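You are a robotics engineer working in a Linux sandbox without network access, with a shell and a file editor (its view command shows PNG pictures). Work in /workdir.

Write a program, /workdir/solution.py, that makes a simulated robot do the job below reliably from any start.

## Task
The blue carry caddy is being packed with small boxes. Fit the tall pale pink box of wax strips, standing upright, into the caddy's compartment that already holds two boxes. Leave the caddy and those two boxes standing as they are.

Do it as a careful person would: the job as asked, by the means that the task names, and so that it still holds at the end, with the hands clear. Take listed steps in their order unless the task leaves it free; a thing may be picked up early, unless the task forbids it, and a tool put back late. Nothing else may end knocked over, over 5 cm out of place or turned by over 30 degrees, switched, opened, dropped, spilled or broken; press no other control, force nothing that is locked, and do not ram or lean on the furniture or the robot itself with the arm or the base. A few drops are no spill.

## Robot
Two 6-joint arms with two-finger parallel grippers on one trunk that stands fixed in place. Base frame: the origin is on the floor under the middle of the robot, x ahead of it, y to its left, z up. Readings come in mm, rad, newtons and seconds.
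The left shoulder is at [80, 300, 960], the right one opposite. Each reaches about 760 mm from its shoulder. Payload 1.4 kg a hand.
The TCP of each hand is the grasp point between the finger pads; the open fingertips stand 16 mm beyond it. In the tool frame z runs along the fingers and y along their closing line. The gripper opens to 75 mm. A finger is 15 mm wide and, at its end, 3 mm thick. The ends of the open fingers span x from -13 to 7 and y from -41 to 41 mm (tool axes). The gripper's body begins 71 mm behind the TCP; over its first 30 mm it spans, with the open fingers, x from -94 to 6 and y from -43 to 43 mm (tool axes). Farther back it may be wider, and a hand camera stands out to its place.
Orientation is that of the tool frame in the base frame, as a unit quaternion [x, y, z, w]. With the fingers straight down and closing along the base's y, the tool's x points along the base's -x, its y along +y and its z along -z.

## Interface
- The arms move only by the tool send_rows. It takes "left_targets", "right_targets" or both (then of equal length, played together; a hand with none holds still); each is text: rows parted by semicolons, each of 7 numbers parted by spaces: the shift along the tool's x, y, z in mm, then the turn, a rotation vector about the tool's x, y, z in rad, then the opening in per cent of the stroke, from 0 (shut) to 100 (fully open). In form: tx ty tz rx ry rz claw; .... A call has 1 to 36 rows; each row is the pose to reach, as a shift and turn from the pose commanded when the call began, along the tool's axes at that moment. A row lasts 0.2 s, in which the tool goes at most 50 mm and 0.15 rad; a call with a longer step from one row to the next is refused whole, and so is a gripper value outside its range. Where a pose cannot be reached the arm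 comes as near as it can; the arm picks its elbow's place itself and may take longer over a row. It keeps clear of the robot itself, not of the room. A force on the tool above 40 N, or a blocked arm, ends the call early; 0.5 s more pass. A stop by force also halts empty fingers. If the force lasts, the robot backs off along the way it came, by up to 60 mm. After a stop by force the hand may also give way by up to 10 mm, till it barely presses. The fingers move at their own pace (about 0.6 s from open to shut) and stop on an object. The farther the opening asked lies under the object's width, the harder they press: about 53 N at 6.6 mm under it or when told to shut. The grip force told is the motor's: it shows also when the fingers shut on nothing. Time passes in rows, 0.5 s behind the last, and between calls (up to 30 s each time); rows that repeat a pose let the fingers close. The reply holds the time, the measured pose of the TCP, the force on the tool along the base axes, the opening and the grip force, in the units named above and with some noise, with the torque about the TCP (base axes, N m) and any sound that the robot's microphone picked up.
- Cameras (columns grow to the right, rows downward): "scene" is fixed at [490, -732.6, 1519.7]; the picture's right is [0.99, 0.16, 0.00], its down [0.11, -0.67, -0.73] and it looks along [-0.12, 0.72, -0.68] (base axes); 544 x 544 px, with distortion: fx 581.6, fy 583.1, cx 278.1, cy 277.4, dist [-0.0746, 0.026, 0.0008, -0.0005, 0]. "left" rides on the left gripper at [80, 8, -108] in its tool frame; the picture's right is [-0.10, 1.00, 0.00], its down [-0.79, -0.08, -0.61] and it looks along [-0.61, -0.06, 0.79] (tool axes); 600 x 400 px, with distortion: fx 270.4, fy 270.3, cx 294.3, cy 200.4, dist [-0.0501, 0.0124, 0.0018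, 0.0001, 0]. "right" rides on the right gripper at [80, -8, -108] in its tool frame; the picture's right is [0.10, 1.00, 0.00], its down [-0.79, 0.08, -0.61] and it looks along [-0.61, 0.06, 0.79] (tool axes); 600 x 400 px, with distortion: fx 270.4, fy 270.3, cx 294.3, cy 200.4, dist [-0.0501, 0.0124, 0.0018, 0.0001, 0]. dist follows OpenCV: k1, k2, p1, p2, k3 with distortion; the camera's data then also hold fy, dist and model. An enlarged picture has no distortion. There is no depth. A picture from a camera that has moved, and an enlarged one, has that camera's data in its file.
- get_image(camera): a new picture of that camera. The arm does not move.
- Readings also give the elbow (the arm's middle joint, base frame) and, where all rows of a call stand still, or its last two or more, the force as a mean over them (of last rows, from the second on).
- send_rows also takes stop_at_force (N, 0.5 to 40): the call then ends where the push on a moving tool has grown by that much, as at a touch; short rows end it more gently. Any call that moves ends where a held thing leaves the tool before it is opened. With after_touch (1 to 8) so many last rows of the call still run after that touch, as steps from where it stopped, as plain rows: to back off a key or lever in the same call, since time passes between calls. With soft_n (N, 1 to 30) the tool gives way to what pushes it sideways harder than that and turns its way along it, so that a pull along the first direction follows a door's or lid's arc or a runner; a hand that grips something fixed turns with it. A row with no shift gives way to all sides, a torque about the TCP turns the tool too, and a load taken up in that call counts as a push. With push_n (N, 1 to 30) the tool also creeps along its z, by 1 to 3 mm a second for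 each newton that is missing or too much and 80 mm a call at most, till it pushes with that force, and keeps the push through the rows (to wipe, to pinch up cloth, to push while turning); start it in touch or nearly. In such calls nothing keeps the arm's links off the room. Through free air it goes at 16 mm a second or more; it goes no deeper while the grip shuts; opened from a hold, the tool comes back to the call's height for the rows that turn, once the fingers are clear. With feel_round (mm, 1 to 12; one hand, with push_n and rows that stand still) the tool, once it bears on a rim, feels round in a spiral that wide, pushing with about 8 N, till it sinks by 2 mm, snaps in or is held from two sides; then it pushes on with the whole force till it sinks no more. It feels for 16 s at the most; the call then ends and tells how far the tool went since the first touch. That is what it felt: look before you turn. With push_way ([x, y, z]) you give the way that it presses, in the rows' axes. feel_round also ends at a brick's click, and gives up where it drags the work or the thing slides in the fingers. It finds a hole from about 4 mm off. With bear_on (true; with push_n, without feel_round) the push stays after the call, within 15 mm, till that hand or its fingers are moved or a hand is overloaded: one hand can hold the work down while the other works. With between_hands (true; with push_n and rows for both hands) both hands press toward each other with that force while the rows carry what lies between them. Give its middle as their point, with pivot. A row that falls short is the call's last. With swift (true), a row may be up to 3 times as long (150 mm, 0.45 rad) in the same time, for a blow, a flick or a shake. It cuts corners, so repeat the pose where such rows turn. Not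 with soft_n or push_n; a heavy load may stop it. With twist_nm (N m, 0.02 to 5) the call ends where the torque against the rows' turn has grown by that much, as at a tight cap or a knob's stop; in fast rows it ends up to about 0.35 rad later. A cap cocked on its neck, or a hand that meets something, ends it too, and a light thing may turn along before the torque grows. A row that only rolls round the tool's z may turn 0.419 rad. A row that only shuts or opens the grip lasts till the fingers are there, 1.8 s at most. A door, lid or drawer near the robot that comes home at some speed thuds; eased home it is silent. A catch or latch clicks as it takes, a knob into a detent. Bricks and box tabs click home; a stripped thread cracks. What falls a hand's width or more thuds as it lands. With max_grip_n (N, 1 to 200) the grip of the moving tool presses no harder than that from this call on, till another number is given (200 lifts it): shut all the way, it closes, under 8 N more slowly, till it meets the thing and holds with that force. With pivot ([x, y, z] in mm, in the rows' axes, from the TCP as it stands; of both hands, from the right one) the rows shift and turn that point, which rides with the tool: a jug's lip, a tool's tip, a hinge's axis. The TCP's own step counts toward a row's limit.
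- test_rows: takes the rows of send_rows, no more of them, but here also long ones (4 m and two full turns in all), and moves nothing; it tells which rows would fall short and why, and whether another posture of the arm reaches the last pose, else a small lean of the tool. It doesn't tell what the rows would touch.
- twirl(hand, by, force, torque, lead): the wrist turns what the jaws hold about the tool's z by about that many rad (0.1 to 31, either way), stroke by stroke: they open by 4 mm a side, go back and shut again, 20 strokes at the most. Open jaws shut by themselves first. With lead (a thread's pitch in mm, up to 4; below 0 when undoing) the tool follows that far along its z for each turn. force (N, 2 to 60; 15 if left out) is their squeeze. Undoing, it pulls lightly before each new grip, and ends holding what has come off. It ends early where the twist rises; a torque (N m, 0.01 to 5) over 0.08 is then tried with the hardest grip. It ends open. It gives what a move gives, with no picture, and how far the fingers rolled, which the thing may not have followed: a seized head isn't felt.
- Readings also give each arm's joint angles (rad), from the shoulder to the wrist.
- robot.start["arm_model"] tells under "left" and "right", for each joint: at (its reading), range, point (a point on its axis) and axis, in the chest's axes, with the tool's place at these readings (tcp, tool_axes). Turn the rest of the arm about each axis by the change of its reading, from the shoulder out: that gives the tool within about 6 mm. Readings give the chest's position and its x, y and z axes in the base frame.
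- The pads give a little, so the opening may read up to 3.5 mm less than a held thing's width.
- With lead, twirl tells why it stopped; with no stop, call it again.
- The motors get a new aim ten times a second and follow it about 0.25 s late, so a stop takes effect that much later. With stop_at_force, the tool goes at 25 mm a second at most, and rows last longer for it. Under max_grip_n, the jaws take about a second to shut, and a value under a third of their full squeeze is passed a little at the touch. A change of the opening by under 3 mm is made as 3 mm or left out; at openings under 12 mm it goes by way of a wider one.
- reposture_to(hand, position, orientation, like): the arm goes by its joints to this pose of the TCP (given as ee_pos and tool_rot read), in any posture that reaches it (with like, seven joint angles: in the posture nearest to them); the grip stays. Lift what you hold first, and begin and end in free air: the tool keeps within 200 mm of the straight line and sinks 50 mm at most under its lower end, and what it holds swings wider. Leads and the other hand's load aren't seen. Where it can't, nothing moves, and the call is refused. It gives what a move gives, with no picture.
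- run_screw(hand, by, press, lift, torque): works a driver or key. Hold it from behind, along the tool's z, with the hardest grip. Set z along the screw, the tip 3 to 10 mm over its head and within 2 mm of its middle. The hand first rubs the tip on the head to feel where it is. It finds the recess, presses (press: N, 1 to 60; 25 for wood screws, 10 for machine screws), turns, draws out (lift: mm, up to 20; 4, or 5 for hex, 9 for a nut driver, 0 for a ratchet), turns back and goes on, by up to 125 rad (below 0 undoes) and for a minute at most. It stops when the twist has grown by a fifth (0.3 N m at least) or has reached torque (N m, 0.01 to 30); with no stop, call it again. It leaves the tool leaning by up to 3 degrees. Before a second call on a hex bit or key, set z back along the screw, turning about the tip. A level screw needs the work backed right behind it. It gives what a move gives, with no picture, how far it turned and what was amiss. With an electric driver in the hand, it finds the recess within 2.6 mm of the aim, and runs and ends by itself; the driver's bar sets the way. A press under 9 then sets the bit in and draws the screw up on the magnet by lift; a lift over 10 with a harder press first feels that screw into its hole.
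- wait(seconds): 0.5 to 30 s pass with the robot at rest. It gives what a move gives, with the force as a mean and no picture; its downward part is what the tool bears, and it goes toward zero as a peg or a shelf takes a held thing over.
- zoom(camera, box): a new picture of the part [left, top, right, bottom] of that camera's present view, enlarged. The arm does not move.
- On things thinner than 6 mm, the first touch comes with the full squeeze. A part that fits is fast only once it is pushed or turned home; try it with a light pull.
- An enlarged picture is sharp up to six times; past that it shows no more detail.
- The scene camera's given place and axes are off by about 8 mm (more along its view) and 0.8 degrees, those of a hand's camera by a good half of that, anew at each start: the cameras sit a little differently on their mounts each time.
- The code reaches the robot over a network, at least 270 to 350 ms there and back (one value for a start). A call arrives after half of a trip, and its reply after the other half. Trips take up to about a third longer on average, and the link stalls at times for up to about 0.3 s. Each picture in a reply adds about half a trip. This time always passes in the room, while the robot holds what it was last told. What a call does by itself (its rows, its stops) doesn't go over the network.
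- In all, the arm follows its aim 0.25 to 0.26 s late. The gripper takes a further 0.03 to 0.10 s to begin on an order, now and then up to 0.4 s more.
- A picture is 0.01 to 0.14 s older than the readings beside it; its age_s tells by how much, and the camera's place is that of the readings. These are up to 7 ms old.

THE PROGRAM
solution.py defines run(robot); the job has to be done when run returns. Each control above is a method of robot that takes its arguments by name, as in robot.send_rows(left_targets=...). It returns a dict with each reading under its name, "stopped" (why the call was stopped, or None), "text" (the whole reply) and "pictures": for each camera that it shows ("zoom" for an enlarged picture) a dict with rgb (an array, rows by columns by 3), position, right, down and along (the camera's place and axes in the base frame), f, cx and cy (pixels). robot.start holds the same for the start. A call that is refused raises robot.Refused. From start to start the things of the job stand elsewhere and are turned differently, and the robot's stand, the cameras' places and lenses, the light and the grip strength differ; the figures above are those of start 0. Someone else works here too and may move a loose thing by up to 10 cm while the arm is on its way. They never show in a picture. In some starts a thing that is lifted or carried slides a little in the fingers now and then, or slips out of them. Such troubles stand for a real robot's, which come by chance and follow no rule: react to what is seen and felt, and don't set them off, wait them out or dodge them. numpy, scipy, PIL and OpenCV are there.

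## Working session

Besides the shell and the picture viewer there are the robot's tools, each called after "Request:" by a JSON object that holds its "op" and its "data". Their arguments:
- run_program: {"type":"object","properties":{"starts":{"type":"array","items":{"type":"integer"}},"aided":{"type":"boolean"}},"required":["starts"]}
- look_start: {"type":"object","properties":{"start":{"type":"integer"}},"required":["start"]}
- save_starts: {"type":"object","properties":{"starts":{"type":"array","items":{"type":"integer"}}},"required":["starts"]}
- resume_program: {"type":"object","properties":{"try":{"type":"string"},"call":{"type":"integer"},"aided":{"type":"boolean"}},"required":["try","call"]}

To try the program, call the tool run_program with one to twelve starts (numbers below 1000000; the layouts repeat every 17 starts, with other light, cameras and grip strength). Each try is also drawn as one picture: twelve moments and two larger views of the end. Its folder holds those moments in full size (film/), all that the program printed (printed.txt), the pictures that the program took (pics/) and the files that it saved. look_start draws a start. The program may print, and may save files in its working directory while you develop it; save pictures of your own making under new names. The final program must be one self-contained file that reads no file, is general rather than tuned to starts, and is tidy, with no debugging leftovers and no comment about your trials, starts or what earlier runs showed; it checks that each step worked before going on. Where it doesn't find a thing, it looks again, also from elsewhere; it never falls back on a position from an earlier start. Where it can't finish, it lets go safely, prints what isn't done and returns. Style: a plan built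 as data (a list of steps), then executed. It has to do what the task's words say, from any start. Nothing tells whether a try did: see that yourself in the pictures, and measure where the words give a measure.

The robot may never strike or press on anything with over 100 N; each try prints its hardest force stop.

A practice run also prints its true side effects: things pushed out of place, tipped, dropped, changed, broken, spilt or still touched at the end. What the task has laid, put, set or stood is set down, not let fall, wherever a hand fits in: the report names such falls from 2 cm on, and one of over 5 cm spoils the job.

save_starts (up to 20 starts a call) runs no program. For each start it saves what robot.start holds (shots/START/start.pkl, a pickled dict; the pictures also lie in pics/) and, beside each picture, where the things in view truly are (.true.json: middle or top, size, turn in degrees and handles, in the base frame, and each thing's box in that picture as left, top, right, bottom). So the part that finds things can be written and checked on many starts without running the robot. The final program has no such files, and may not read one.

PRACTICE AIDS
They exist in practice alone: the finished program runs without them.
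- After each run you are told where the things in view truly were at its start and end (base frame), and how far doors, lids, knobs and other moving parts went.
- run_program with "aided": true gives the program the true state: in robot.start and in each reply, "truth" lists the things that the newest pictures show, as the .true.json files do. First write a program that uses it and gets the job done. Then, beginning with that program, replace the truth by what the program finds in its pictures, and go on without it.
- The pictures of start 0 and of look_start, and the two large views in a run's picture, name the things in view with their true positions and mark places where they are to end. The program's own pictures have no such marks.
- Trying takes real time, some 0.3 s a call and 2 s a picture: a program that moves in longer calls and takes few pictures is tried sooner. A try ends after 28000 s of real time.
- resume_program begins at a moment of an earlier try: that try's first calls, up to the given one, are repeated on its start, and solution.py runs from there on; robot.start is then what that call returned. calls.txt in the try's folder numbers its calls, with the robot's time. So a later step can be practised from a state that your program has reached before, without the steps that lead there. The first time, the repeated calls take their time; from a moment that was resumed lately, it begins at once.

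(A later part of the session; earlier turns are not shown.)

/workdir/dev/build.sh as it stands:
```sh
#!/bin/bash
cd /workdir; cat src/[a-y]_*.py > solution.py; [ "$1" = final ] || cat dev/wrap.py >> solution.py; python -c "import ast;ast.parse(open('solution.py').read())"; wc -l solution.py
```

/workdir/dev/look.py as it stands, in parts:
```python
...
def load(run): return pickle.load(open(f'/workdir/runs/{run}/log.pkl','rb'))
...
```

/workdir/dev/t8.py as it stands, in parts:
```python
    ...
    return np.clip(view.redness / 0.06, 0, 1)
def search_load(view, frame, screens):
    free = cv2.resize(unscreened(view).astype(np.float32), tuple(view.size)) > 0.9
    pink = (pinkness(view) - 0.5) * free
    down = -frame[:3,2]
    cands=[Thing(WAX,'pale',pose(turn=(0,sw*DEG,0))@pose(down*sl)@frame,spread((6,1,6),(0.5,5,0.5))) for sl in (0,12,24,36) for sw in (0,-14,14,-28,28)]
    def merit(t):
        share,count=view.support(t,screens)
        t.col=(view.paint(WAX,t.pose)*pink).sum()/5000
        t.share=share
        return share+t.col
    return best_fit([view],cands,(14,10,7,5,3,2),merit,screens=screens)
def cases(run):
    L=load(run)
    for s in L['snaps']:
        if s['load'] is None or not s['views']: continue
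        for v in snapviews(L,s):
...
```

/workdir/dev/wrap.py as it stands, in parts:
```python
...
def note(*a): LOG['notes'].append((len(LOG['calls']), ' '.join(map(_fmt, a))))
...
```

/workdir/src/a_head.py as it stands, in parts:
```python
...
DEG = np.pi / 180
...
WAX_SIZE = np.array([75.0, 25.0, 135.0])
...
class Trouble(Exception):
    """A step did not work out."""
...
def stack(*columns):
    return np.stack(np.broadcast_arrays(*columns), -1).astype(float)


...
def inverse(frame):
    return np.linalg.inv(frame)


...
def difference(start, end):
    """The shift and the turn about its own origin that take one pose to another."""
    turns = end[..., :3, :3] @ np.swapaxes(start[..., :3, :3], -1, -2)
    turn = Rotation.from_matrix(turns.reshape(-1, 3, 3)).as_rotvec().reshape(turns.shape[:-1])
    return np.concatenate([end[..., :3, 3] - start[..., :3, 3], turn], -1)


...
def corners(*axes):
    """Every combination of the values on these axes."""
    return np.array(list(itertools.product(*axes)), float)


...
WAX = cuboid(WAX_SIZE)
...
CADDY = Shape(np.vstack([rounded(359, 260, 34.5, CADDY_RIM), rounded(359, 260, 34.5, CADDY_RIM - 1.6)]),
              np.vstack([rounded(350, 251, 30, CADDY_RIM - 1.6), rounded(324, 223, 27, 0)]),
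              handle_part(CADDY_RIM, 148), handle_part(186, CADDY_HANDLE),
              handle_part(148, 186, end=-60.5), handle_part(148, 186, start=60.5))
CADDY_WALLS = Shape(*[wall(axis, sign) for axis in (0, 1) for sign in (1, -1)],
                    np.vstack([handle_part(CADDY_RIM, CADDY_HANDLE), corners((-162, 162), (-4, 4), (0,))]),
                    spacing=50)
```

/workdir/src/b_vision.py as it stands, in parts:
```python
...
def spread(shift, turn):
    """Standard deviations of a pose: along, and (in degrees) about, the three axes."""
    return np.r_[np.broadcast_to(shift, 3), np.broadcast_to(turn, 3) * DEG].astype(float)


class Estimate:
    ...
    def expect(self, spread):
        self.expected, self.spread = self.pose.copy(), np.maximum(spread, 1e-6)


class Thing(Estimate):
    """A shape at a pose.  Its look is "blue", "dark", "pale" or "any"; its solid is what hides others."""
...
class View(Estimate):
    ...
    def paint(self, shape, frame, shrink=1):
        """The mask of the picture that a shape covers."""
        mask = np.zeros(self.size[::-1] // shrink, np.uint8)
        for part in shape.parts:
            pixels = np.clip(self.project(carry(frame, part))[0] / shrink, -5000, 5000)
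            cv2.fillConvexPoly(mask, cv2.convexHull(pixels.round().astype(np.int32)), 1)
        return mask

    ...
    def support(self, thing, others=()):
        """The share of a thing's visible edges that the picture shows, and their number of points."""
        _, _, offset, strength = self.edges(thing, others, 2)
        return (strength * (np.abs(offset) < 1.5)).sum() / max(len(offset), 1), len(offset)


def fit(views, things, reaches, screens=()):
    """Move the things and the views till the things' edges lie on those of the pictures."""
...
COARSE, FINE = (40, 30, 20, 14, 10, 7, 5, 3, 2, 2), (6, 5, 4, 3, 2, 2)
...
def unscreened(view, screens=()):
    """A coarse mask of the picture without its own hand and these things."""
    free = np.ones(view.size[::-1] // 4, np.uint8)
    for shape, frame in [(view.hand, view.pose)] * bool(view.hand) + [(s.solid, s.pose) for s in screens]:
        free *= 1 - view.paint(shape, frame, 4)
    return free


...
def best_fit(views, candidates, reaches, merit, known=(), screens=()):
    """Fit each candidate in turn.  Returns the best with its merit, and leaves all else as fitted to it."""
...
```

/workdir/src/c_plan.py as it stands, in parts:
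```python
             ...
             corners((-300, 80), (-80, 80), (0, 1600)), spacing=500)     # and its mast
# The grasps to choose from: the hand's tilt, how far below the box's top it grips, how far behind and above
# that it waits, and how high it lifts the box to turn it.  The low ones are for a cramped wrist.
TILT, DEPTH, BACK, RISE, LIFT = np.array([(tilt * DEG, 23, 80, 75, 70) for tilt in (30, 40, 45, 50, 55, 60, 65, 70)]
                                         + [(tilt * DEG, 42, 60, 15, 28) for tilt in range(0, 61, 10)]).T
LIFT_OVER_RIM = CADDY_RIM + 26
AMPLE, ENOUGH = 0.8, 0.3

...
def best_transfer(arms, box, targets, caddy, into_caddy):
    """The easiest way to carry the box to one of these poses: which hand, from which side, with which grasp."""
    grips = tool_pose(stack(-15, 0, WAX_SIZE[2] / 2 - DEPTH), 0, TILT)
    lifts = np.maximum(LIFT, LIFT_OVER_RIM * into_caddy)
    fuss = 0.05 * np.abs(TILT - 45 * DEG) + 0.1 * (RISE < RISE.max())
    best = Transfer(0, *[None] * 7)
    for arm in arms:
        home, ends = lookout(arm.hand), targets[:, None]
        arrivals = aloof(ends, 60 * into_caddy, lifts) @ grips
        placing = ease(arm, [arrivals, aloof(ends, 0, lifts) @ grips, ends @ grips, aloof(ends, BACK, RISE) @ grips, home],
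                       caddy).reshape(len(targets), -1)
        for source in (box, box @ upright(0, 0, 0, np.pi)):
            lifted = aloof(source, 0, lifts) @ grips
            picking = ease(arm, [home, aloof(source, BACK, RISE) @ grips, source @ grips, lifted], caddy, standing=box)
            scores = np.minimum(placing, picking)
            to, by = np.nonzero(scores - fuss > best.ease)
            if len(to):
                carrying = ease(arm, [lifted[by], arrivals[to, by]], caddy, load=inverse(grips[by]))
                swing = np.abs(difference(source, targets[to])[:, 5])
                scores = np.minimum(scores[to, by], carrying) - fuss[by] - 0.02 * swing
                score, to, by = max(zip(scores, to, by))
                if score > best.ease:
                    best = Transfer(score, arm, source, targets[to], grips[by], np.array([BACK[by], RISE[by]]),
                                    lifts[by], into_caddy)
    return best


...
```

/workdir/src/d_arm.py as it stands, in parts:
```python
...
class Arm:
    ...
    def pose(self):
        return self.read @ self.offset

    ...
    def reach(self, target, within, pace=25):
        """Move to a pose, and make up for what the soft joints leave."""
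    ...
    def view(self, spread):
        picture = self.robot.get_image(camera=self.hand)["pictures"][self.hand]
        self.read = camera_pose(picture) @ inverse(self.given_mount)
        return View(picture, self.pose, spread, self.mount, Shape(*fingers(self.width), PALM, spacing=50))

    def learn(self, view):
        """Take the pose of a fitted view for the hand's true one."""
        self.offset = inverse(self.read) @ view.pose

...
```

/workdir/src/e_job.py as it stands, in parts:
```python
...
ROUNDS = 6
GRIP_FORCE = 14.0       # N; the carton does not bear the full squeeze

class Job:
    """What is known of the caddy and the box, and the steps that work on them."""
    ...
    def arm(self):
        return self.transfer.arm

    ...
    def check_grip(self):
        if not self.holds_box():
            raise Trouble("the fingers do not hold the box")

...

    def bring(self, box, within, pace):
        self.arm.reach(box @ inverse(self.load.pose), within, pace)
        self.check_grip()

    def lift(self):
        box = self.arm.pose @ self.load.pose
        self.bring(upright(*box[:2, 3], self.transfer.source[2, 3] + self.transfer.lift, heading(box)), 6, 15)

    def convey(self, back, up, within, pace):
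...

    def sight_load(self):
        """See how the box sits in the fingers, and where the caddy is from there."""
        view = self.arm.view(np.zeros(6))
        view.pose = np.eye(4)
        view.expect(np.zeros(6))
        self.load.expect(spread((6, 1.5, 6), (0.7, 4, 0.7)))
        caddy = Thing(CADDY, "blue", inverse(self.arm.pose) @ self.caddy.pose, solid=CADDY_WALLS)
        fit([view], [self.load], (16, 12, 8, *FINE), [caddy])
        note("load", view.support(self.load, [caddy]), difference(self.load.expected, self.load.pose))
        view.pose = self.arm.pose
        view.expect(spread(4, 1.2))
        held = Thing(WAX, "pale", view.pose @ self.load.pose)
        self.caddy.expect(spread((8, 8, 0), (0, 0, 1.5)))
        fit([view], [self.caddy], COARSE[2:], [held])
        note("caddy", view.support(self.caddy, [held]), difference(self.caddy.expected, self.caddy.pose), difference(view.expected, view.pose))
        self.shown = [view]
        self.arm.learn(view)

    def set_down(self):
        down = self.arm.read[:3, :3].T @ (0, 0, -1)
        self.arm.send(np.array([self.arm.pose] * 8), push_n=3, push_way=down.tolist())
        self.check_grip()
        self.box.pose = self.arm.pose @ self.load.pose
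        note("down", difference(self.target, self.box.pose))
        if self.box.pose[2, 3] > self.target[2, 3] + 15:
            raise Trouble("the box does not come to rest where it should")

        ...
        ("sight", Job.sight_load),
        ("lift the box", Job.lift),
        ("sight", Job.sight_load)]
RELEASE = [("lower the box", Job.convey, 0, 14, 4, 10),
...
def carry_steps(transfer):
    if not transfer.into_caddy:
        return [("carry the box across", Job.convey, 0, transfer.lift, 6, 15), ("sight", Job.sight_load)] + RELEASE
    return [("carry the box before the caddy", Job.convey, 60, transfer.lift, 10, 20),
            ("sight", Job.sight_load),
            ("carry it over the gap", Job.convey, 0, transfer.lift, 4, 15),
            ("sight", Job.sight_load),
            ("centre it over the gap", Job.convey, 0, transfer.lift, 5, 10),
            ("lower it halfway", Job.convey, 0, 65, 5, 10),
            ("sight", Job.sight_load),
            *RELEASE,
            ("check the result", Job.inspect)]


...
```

View /workdir/pics/m.png

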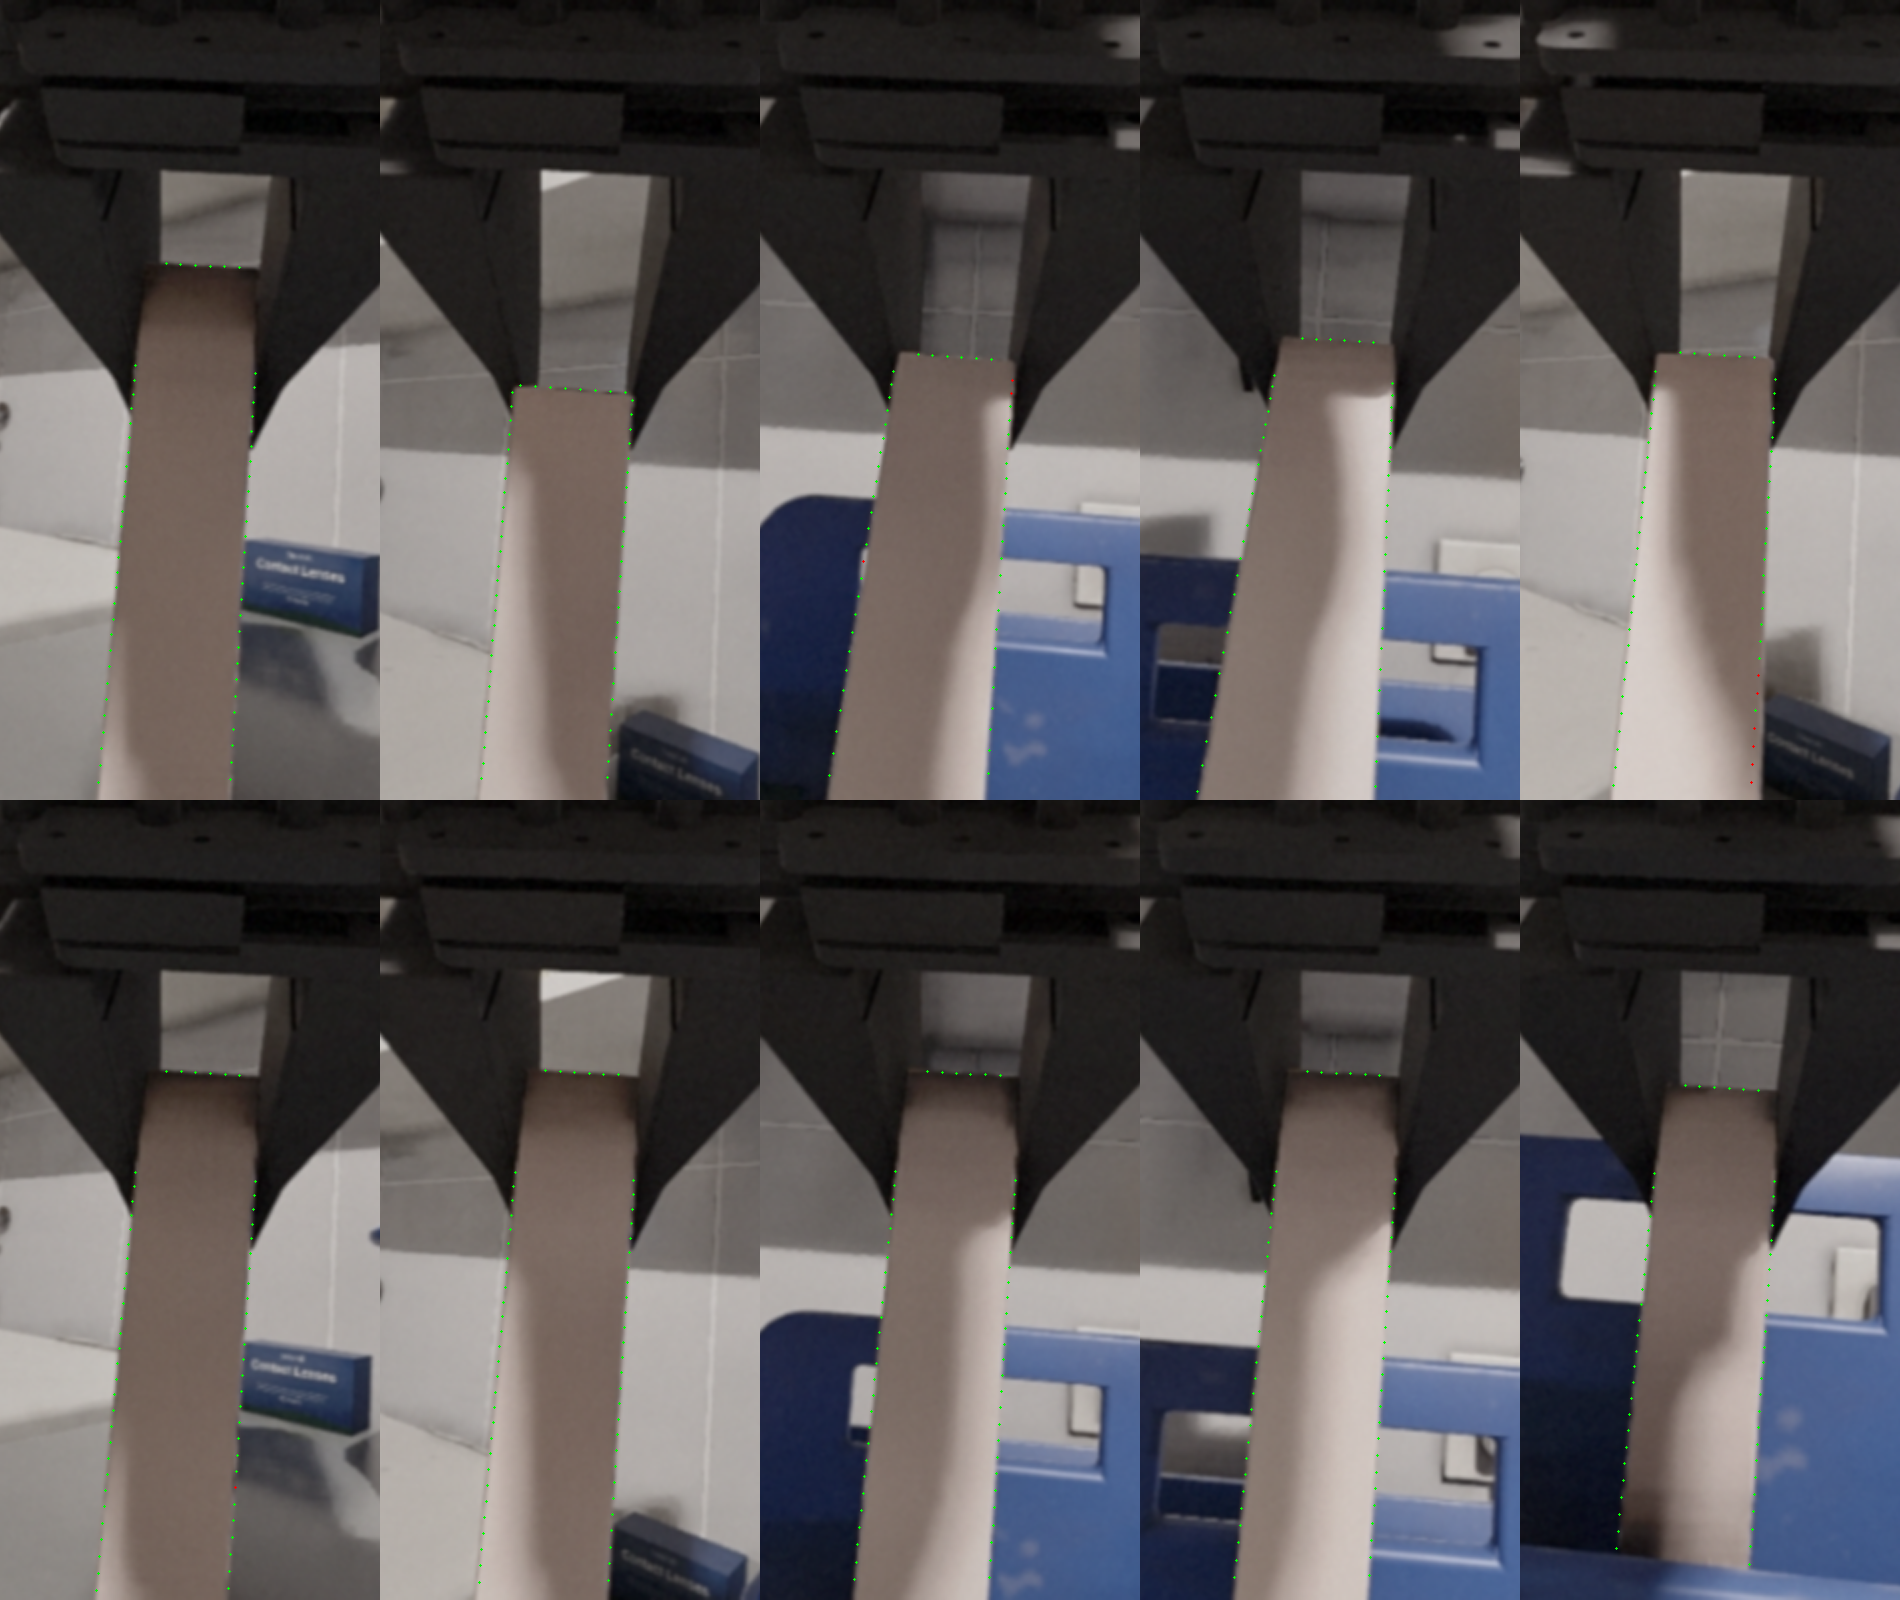

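```bash
cd /workdir && python - <<'E'
import re
s=open('src/b_vision.py').read()
s+='''

def search_load(view, frame, screens):
    """The held box in the hand's frame, however it has slid and swung in the fingers since it had this pose."""
    pink = (np.clip(view.redness / 0.06, 0, 1) - 0.5) * cv2.resize(unscreened(view), tuple(view.size))

    def merit(box):
        change = np.linalg.norm(difference(frame, box.pose) / spread(1, 1))
        return view.support(box, screens)[0] + (view.paint(WAX, box.pose) * pink).sum() / 5000 - 0.003 * change

    candidates = [Thing(WAX, "pale", pose(turn=(0, swing * DEG, 0)) @ frame @ pose((0, 0, -slide)),
                        spread((6, 1, 6), (0.5, 5, 0.5)))
                  for slide, swing in corners(range(0, 49, 12), range(-28, 29, 14))]
    return best_fit([view], candidates, (14, 10, 7, 5, 3, 2), merit, screens=screens)[0]
'''
open('src/b_vision.py','w').write(s)

s=open('src/c_plan.py').read()
a=s.index("# The grasps to choose from"); b=s.index("LIFT_OVER_RIM =")
s=s[:a]+'''# The grasps to choose from: the hand's tilt, how far below the box's top it grips, how far behind and above
# that it waits, and how high it lifts the box to turn it.  The last ones keep low, for a cramped wrist.
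TILT, DEPTH, BACK, RISE, LIFT = np.array(
    [(tilt * DEG, depth, 80, 75, 70) for tilt in (30, 40, 45, 50, 55, 60, 65, 70) for depth in (40, 32, 23)]
    + [(tilt * DEG, 42, 60, 15, 28) for tilt in range(0, 61, 10)]).T
'''+s[b:]
s=s.replace("stack(-15, 0, WAX_SIZE[2] / 2 - DEPTH)","stack(-9, 0, WAX_SIZE[2] / 2 - DEPTH)")
s=s.replace("fuss = 0.05 * np.abs(TILT - 45 * DEG) + 0.1 * (RISE < RISE.max())","fuss = 0.05 * np.abs(TILT - 45 * DEG) + 0.1 * (RISE < RISE.max()) + 0.01 * (DEPTH.max() - DEPTH)")
open('src/c_plan.py','w').write(s)
E
cd dev; cat t4.py; time python t4.py
```

```text
from core import *
import time
arms=[types.SimpleNamespace(hand=h,offset=np.eye(4)) for h in HANDS]; slot=pose((0,-59,71.5))
d=lambda b:'%.2f %s'%(b.ease,b.arm and (b.arm.hand[0],round(heading(b.source)/DEG),round(180-lean(b.grip)/DEG),int(b.stand_off[1]),round(heading(b.target)/DEG),'in' if b.into_caddy else (b.target-b.source)[:2,3].round().tolist()))
for i in range(17):
    T=truth(i); box=tpose(T['wax strips box']); caddy=upright(*T['carry caddy']['centre'][:2],850,-np.pi/2); t0=time.time()
    b,m=choose_transfer(arms,box,caddy,slot,lambda p:True)
    print(i,box[:2,3],caddy[:2,3],d(b),'' if b.into_caddy or not b.arm else d(choose_transfer(arms,b.target,caddy,slot,lambda p:True)[0]),'%.1fs'%(time.time()-t0))
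0 [411.   9.] [ 600. -201.] 0.75 ('r', -16, 60, 75, 0, 'in')  0.9s
1 [418. 120.] [ 593. -120.] 0.58 ('r', 69, 50, 75, 10, 'in')  0.9s
2 [411.  75.] [ 562. -170.] 0.80 ('r', 26, 50, 75, 0, 'in')  1.2s
3 [368. 223.] [ 633. -120.] 0.61 ('l', -19, 40, 75, 41, [0.0, 0.0]) 0.62 ('r', 41, 60, 75, 0, 'in') 6.7s
4 [367. 199.] [597. -70.] 0.40 ('l', -3, 65, 75, -10, 'in')  4.3s
5 [540. 151.] [ 684. -170.] 0.51 ('r', 20, 65, 75, 50, [10.0, -39.0]) 0.50 ('r', 50, 65, 75, 0, 'in') 6.8s
6 [438.  98.] [ 650. -184.] 0.79 ('r', 72, 50, 75, 0, 'in')  0.5s
7 [508.  28.] [ 710. -170.] 0.51 ('r', 34, 65, 75, 0, 'in')  0.2s
8 [449.  48.] [ 550. -232.] 0.80 ('r', 29, 50, 75, 0, 'in')  0.8s
9 [435. 218.] [ 506. -120.] 0.40 ('l', 32, 55, 75, -30, 'in')  0.9s
10 [360. 231.] [494. -70.] 0.31 ('l', -69, 50, 75, -20, 'in')  1.8s
11 [457. 204.] [ 497. -120.] 0.11 ('l', 67, 30, 15, 37, [0.0, 0.0]) 0.43 ('l', 37, 60, 75, -10, 'in') 6.6s
12 [406. 157.] [614. -70.] 0.39 ('l', -44, 65, 75, -10, 'in')  3.2s
13 [548.  89.] [ 600. -230.] 0.51 ('r', 27, 65, 75, 0, 'in')  0.6s
14 [415. 255.] [473. -70.] 0.56 ('l', -32, 50, 75, -10, 'in')  1.1s
15 [444. 120.] [ 630. -120.] 0.76 ('r', 23, 55, 75, 0, 'in')  0.5s
16 [453. 171.] [ 472. -120.] 0.56 ('l', -21, 50, 75, -30, 'in')  1.0s
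real	0m38.515s
user	0m37.966s
sys	0m0.693s
```

```bash
cd /workdir && python - <<'E'
s=open('src/c_plan.py').read()
s=s.replace("fuss = 0.05 * np.abs(TILT - 45 * DEG) + 0.1 * (RISE < RISE.max()) + 0.01 * (DEPTH.max() - DEPTH)","liking = 1 - 0.05 * np.abs(TILT - 45 * DEG) - 0.15 * (RISE < RISE.max()) - 0.015 * np.maximum(40 - DEPTH, 0)")
s=s.replace("np.nonzero(scores - fuss > best.ease)","np.nonzero(scores * liking > best.ease)")
s=s.replace("scores = np.minimum(scores[to, by], carrying) - fuss[by] - 0.02 * swing","scores = np.minimum(scores[to, by], carrying) * (liking[by] - 0.02 * swing)")
open('src/c_plan.py','w').write(s)

s=open('src/e_job.py').read()
a=s.index("    def bring(self"); b=s.index("    def lift(self)")
s=s[:a]+'''    def bring(self, box, within, pace):
        """Take the box to a pose.  If it has swung far in the fingers, only its foot gets there."""
        swing = difference(inverse(self.transfer.grip), self.load.pose)[4]
        slant = pose(turn=(0, swing - np.clip(swing, -MOST_SWING, MOST_SWING), 0))
        self.arm.reach(box @ FOOT @ slant @ inverse(self.load.pose @ FOOT), within, pace)
        self.check_grip()

'''+s[b:]
a=s.index("    def sight_load(self)"); b=s.index("    def set_down(self)")
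s=s[:a]+'''    def sight_load(self):
        """See how the box sits in the fingers, and where the caddy is from there."""
        view = self.arm.view(np.zeros(6))
        view.pose = np.eye(4)
        view.expect(np.zeros(6))
        caddy = Thing(CADDY, "blue", inverse(self.arm.pose) @ self.caddy.pose, solid=CADDY_WALLS)
        before = self.load.pose
        self.load = search_load(view, self.load.pose, [caddy])
        note("load", view.support(self.load, [caddy]), difference(before, self.load.pose), inverse(self.load.pose)[:3, 3])
        view.pose = self.arm.pose
        view.expect(spread(4, 1.2))
        held = Thing(WAX, "pale", view.pose @ self.load.pose)
        self.caddy.expect(spread((8, 8, 0), (0, 0, 1.5)))
        fit([view], [self.caddy], COARSE[2:], [held])
        note("caddy", view.support(self.caddy, [held]), difference(self.caddy.expected, self.caddy.pose), difference(view.expected, view.pose))
        self.shown = [view]
        self.arm.learn(view)

    def check_hold(self):
        self.sight_load()
        x, _, z = inverse(self.load.pose)[:3, 3]
        swing = difference(inverse(self.transfer.grip), self.load.pose)[4]
        if min(WAX_SIZE[0] / 2 - abs(x), WAX_SIZE[2] / 2 - z) < 8 or abs(swing) > MOST_SWING + 3 * DEG:
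            raise Trouble("the box has slid too far in the fingers")

'''+s[b:]
s=s.replace('''GRIP_FORCE = 14.0 ''','''MOST_SWING = 8 * DEG
FOOT = pose((0, 0, -WAX_SIZE[2] / 2))
GRIP_FORCE = 14.0 ''')
s=s.replace('''        ("lift the box", Job.lift),
        ("sight", Job.sight_load)]''','''        ("lift the box", Job.lift)]''')
s=s.replace('''    return [("carry the box before the caddy", Job.convey, 60, transfer.lift, 10, 20),
            ("sight", Job.sight_load),
            ("carry it over the gap", Job.convey, 0, transfer.lift, 4, 15),
            ("sight", Job.sight_load),''','''    return [("keep hold of the box", Job.check_hold),
            ("carry the box before the caddy", Job.convey, 60, transfer.lift, 10, 20),
            ("keep hold of the box", Job.check_hold),
            ("carry it over the gap", Job.convey, 0, transfer.lift, 4, 15),
            ("keep hold of the box", Job.check_hold),''')
s=s.replace('''        return [("carry the box across"''','''        return [("sight", Job.sight_load), ("carry the box across"''')
open('src/e_job.py','w').write(s)
E
sed -i "s/int(b.stand_off\[1\])/int(b.stand_off[1]),round(67.5-b.grip[2,3])/" dev/t4.py; cd dev; python t4.py; ./build.sh
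```

```text
0 [411.   9.] [ 600. -201.] 0.69 ('r', -16, 60, 75, 23, 0, 'in')  0.8s
1 [418. 120.] [ 593. -120.] 0.60 ('r', 69, 50, 75, 32, 10, 'in')  0.7s
2 [411.  75.] [ 562. -170.] 0.80 ('r', 26, 50, 75, 32, 0, 'in')  0.8s
3 [368. 223.] [ 633. -120.] 0.64 ('l', -19, 40, 75, 40, 41, [0.0, 0.0]) 0.60 ('r', 41, 60, 75, 23, 0, 'in') 6.0s
4 [367. 199.] [597. -70.] 0.44 ('l', -3, 65, 75, 23, -10, 'in')  0.6s
5 [540. 151.] [ 684. -170.] 0.52 ('r', 20, 65, 75, 23, 50, [10.0, -39.0]) 0.52 ('r', 50, 65, 75, 23, 0, 'in') 6.7s
6 [438.  98.] [ 650. -184.] 0.78 ('r', 72, 50, 75, 32, 0, 'in')  0.5s
7 [508.  28.] [ 710. -170.] 0.52 ('r', 34, 65, 75, 23, 0, 'in')  0.2s
8 [449.  48.] [ 550. -232.] 0.79 ('r', 29, 50, 75, 32, 0, 'in')  0.9s
9 [435. 218.] [ 506. -120.] 0.44 ('l', 32, 55, 75, 23, -30, 'in')  1.0s
10 [360. 231.] [494. -70.] 0.34 ('l', -69, 50, 75, 40, -20, 'in')  1.8s
11 [457. 204.] [ 497. -120.] 0.19 ('l', 67, 30, 15, 42, 37, [0.0, 0.0]) 0.47 ('l', 37, 60, 75, 23, -10, 'in') 6.5s
12 [406. 157.] [614. -70.] 0.43 ('l', -44, 65, 75, 23, -10, 'in')  0.5s
13 [548.  89.] [ 600. -230.] 0.52 ('r', 27, 65, 75, 23, 0, 'in')  0.6s
14 [415. 255.] [473. -70.] 0.59 ('l', -32, 55, 75, 32, 0, 'in')  1.4s
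15 [444. 120.] [ 630. -120.] 0.70 ('r', 23, 55, 75, 23, 0, 'in')  0.7s
16 [453. 171.] [ 472. -120.] 0.56 ('l', -21, 50, 75, 23, -30, 'in')  1.4s
1047 solution.py
```

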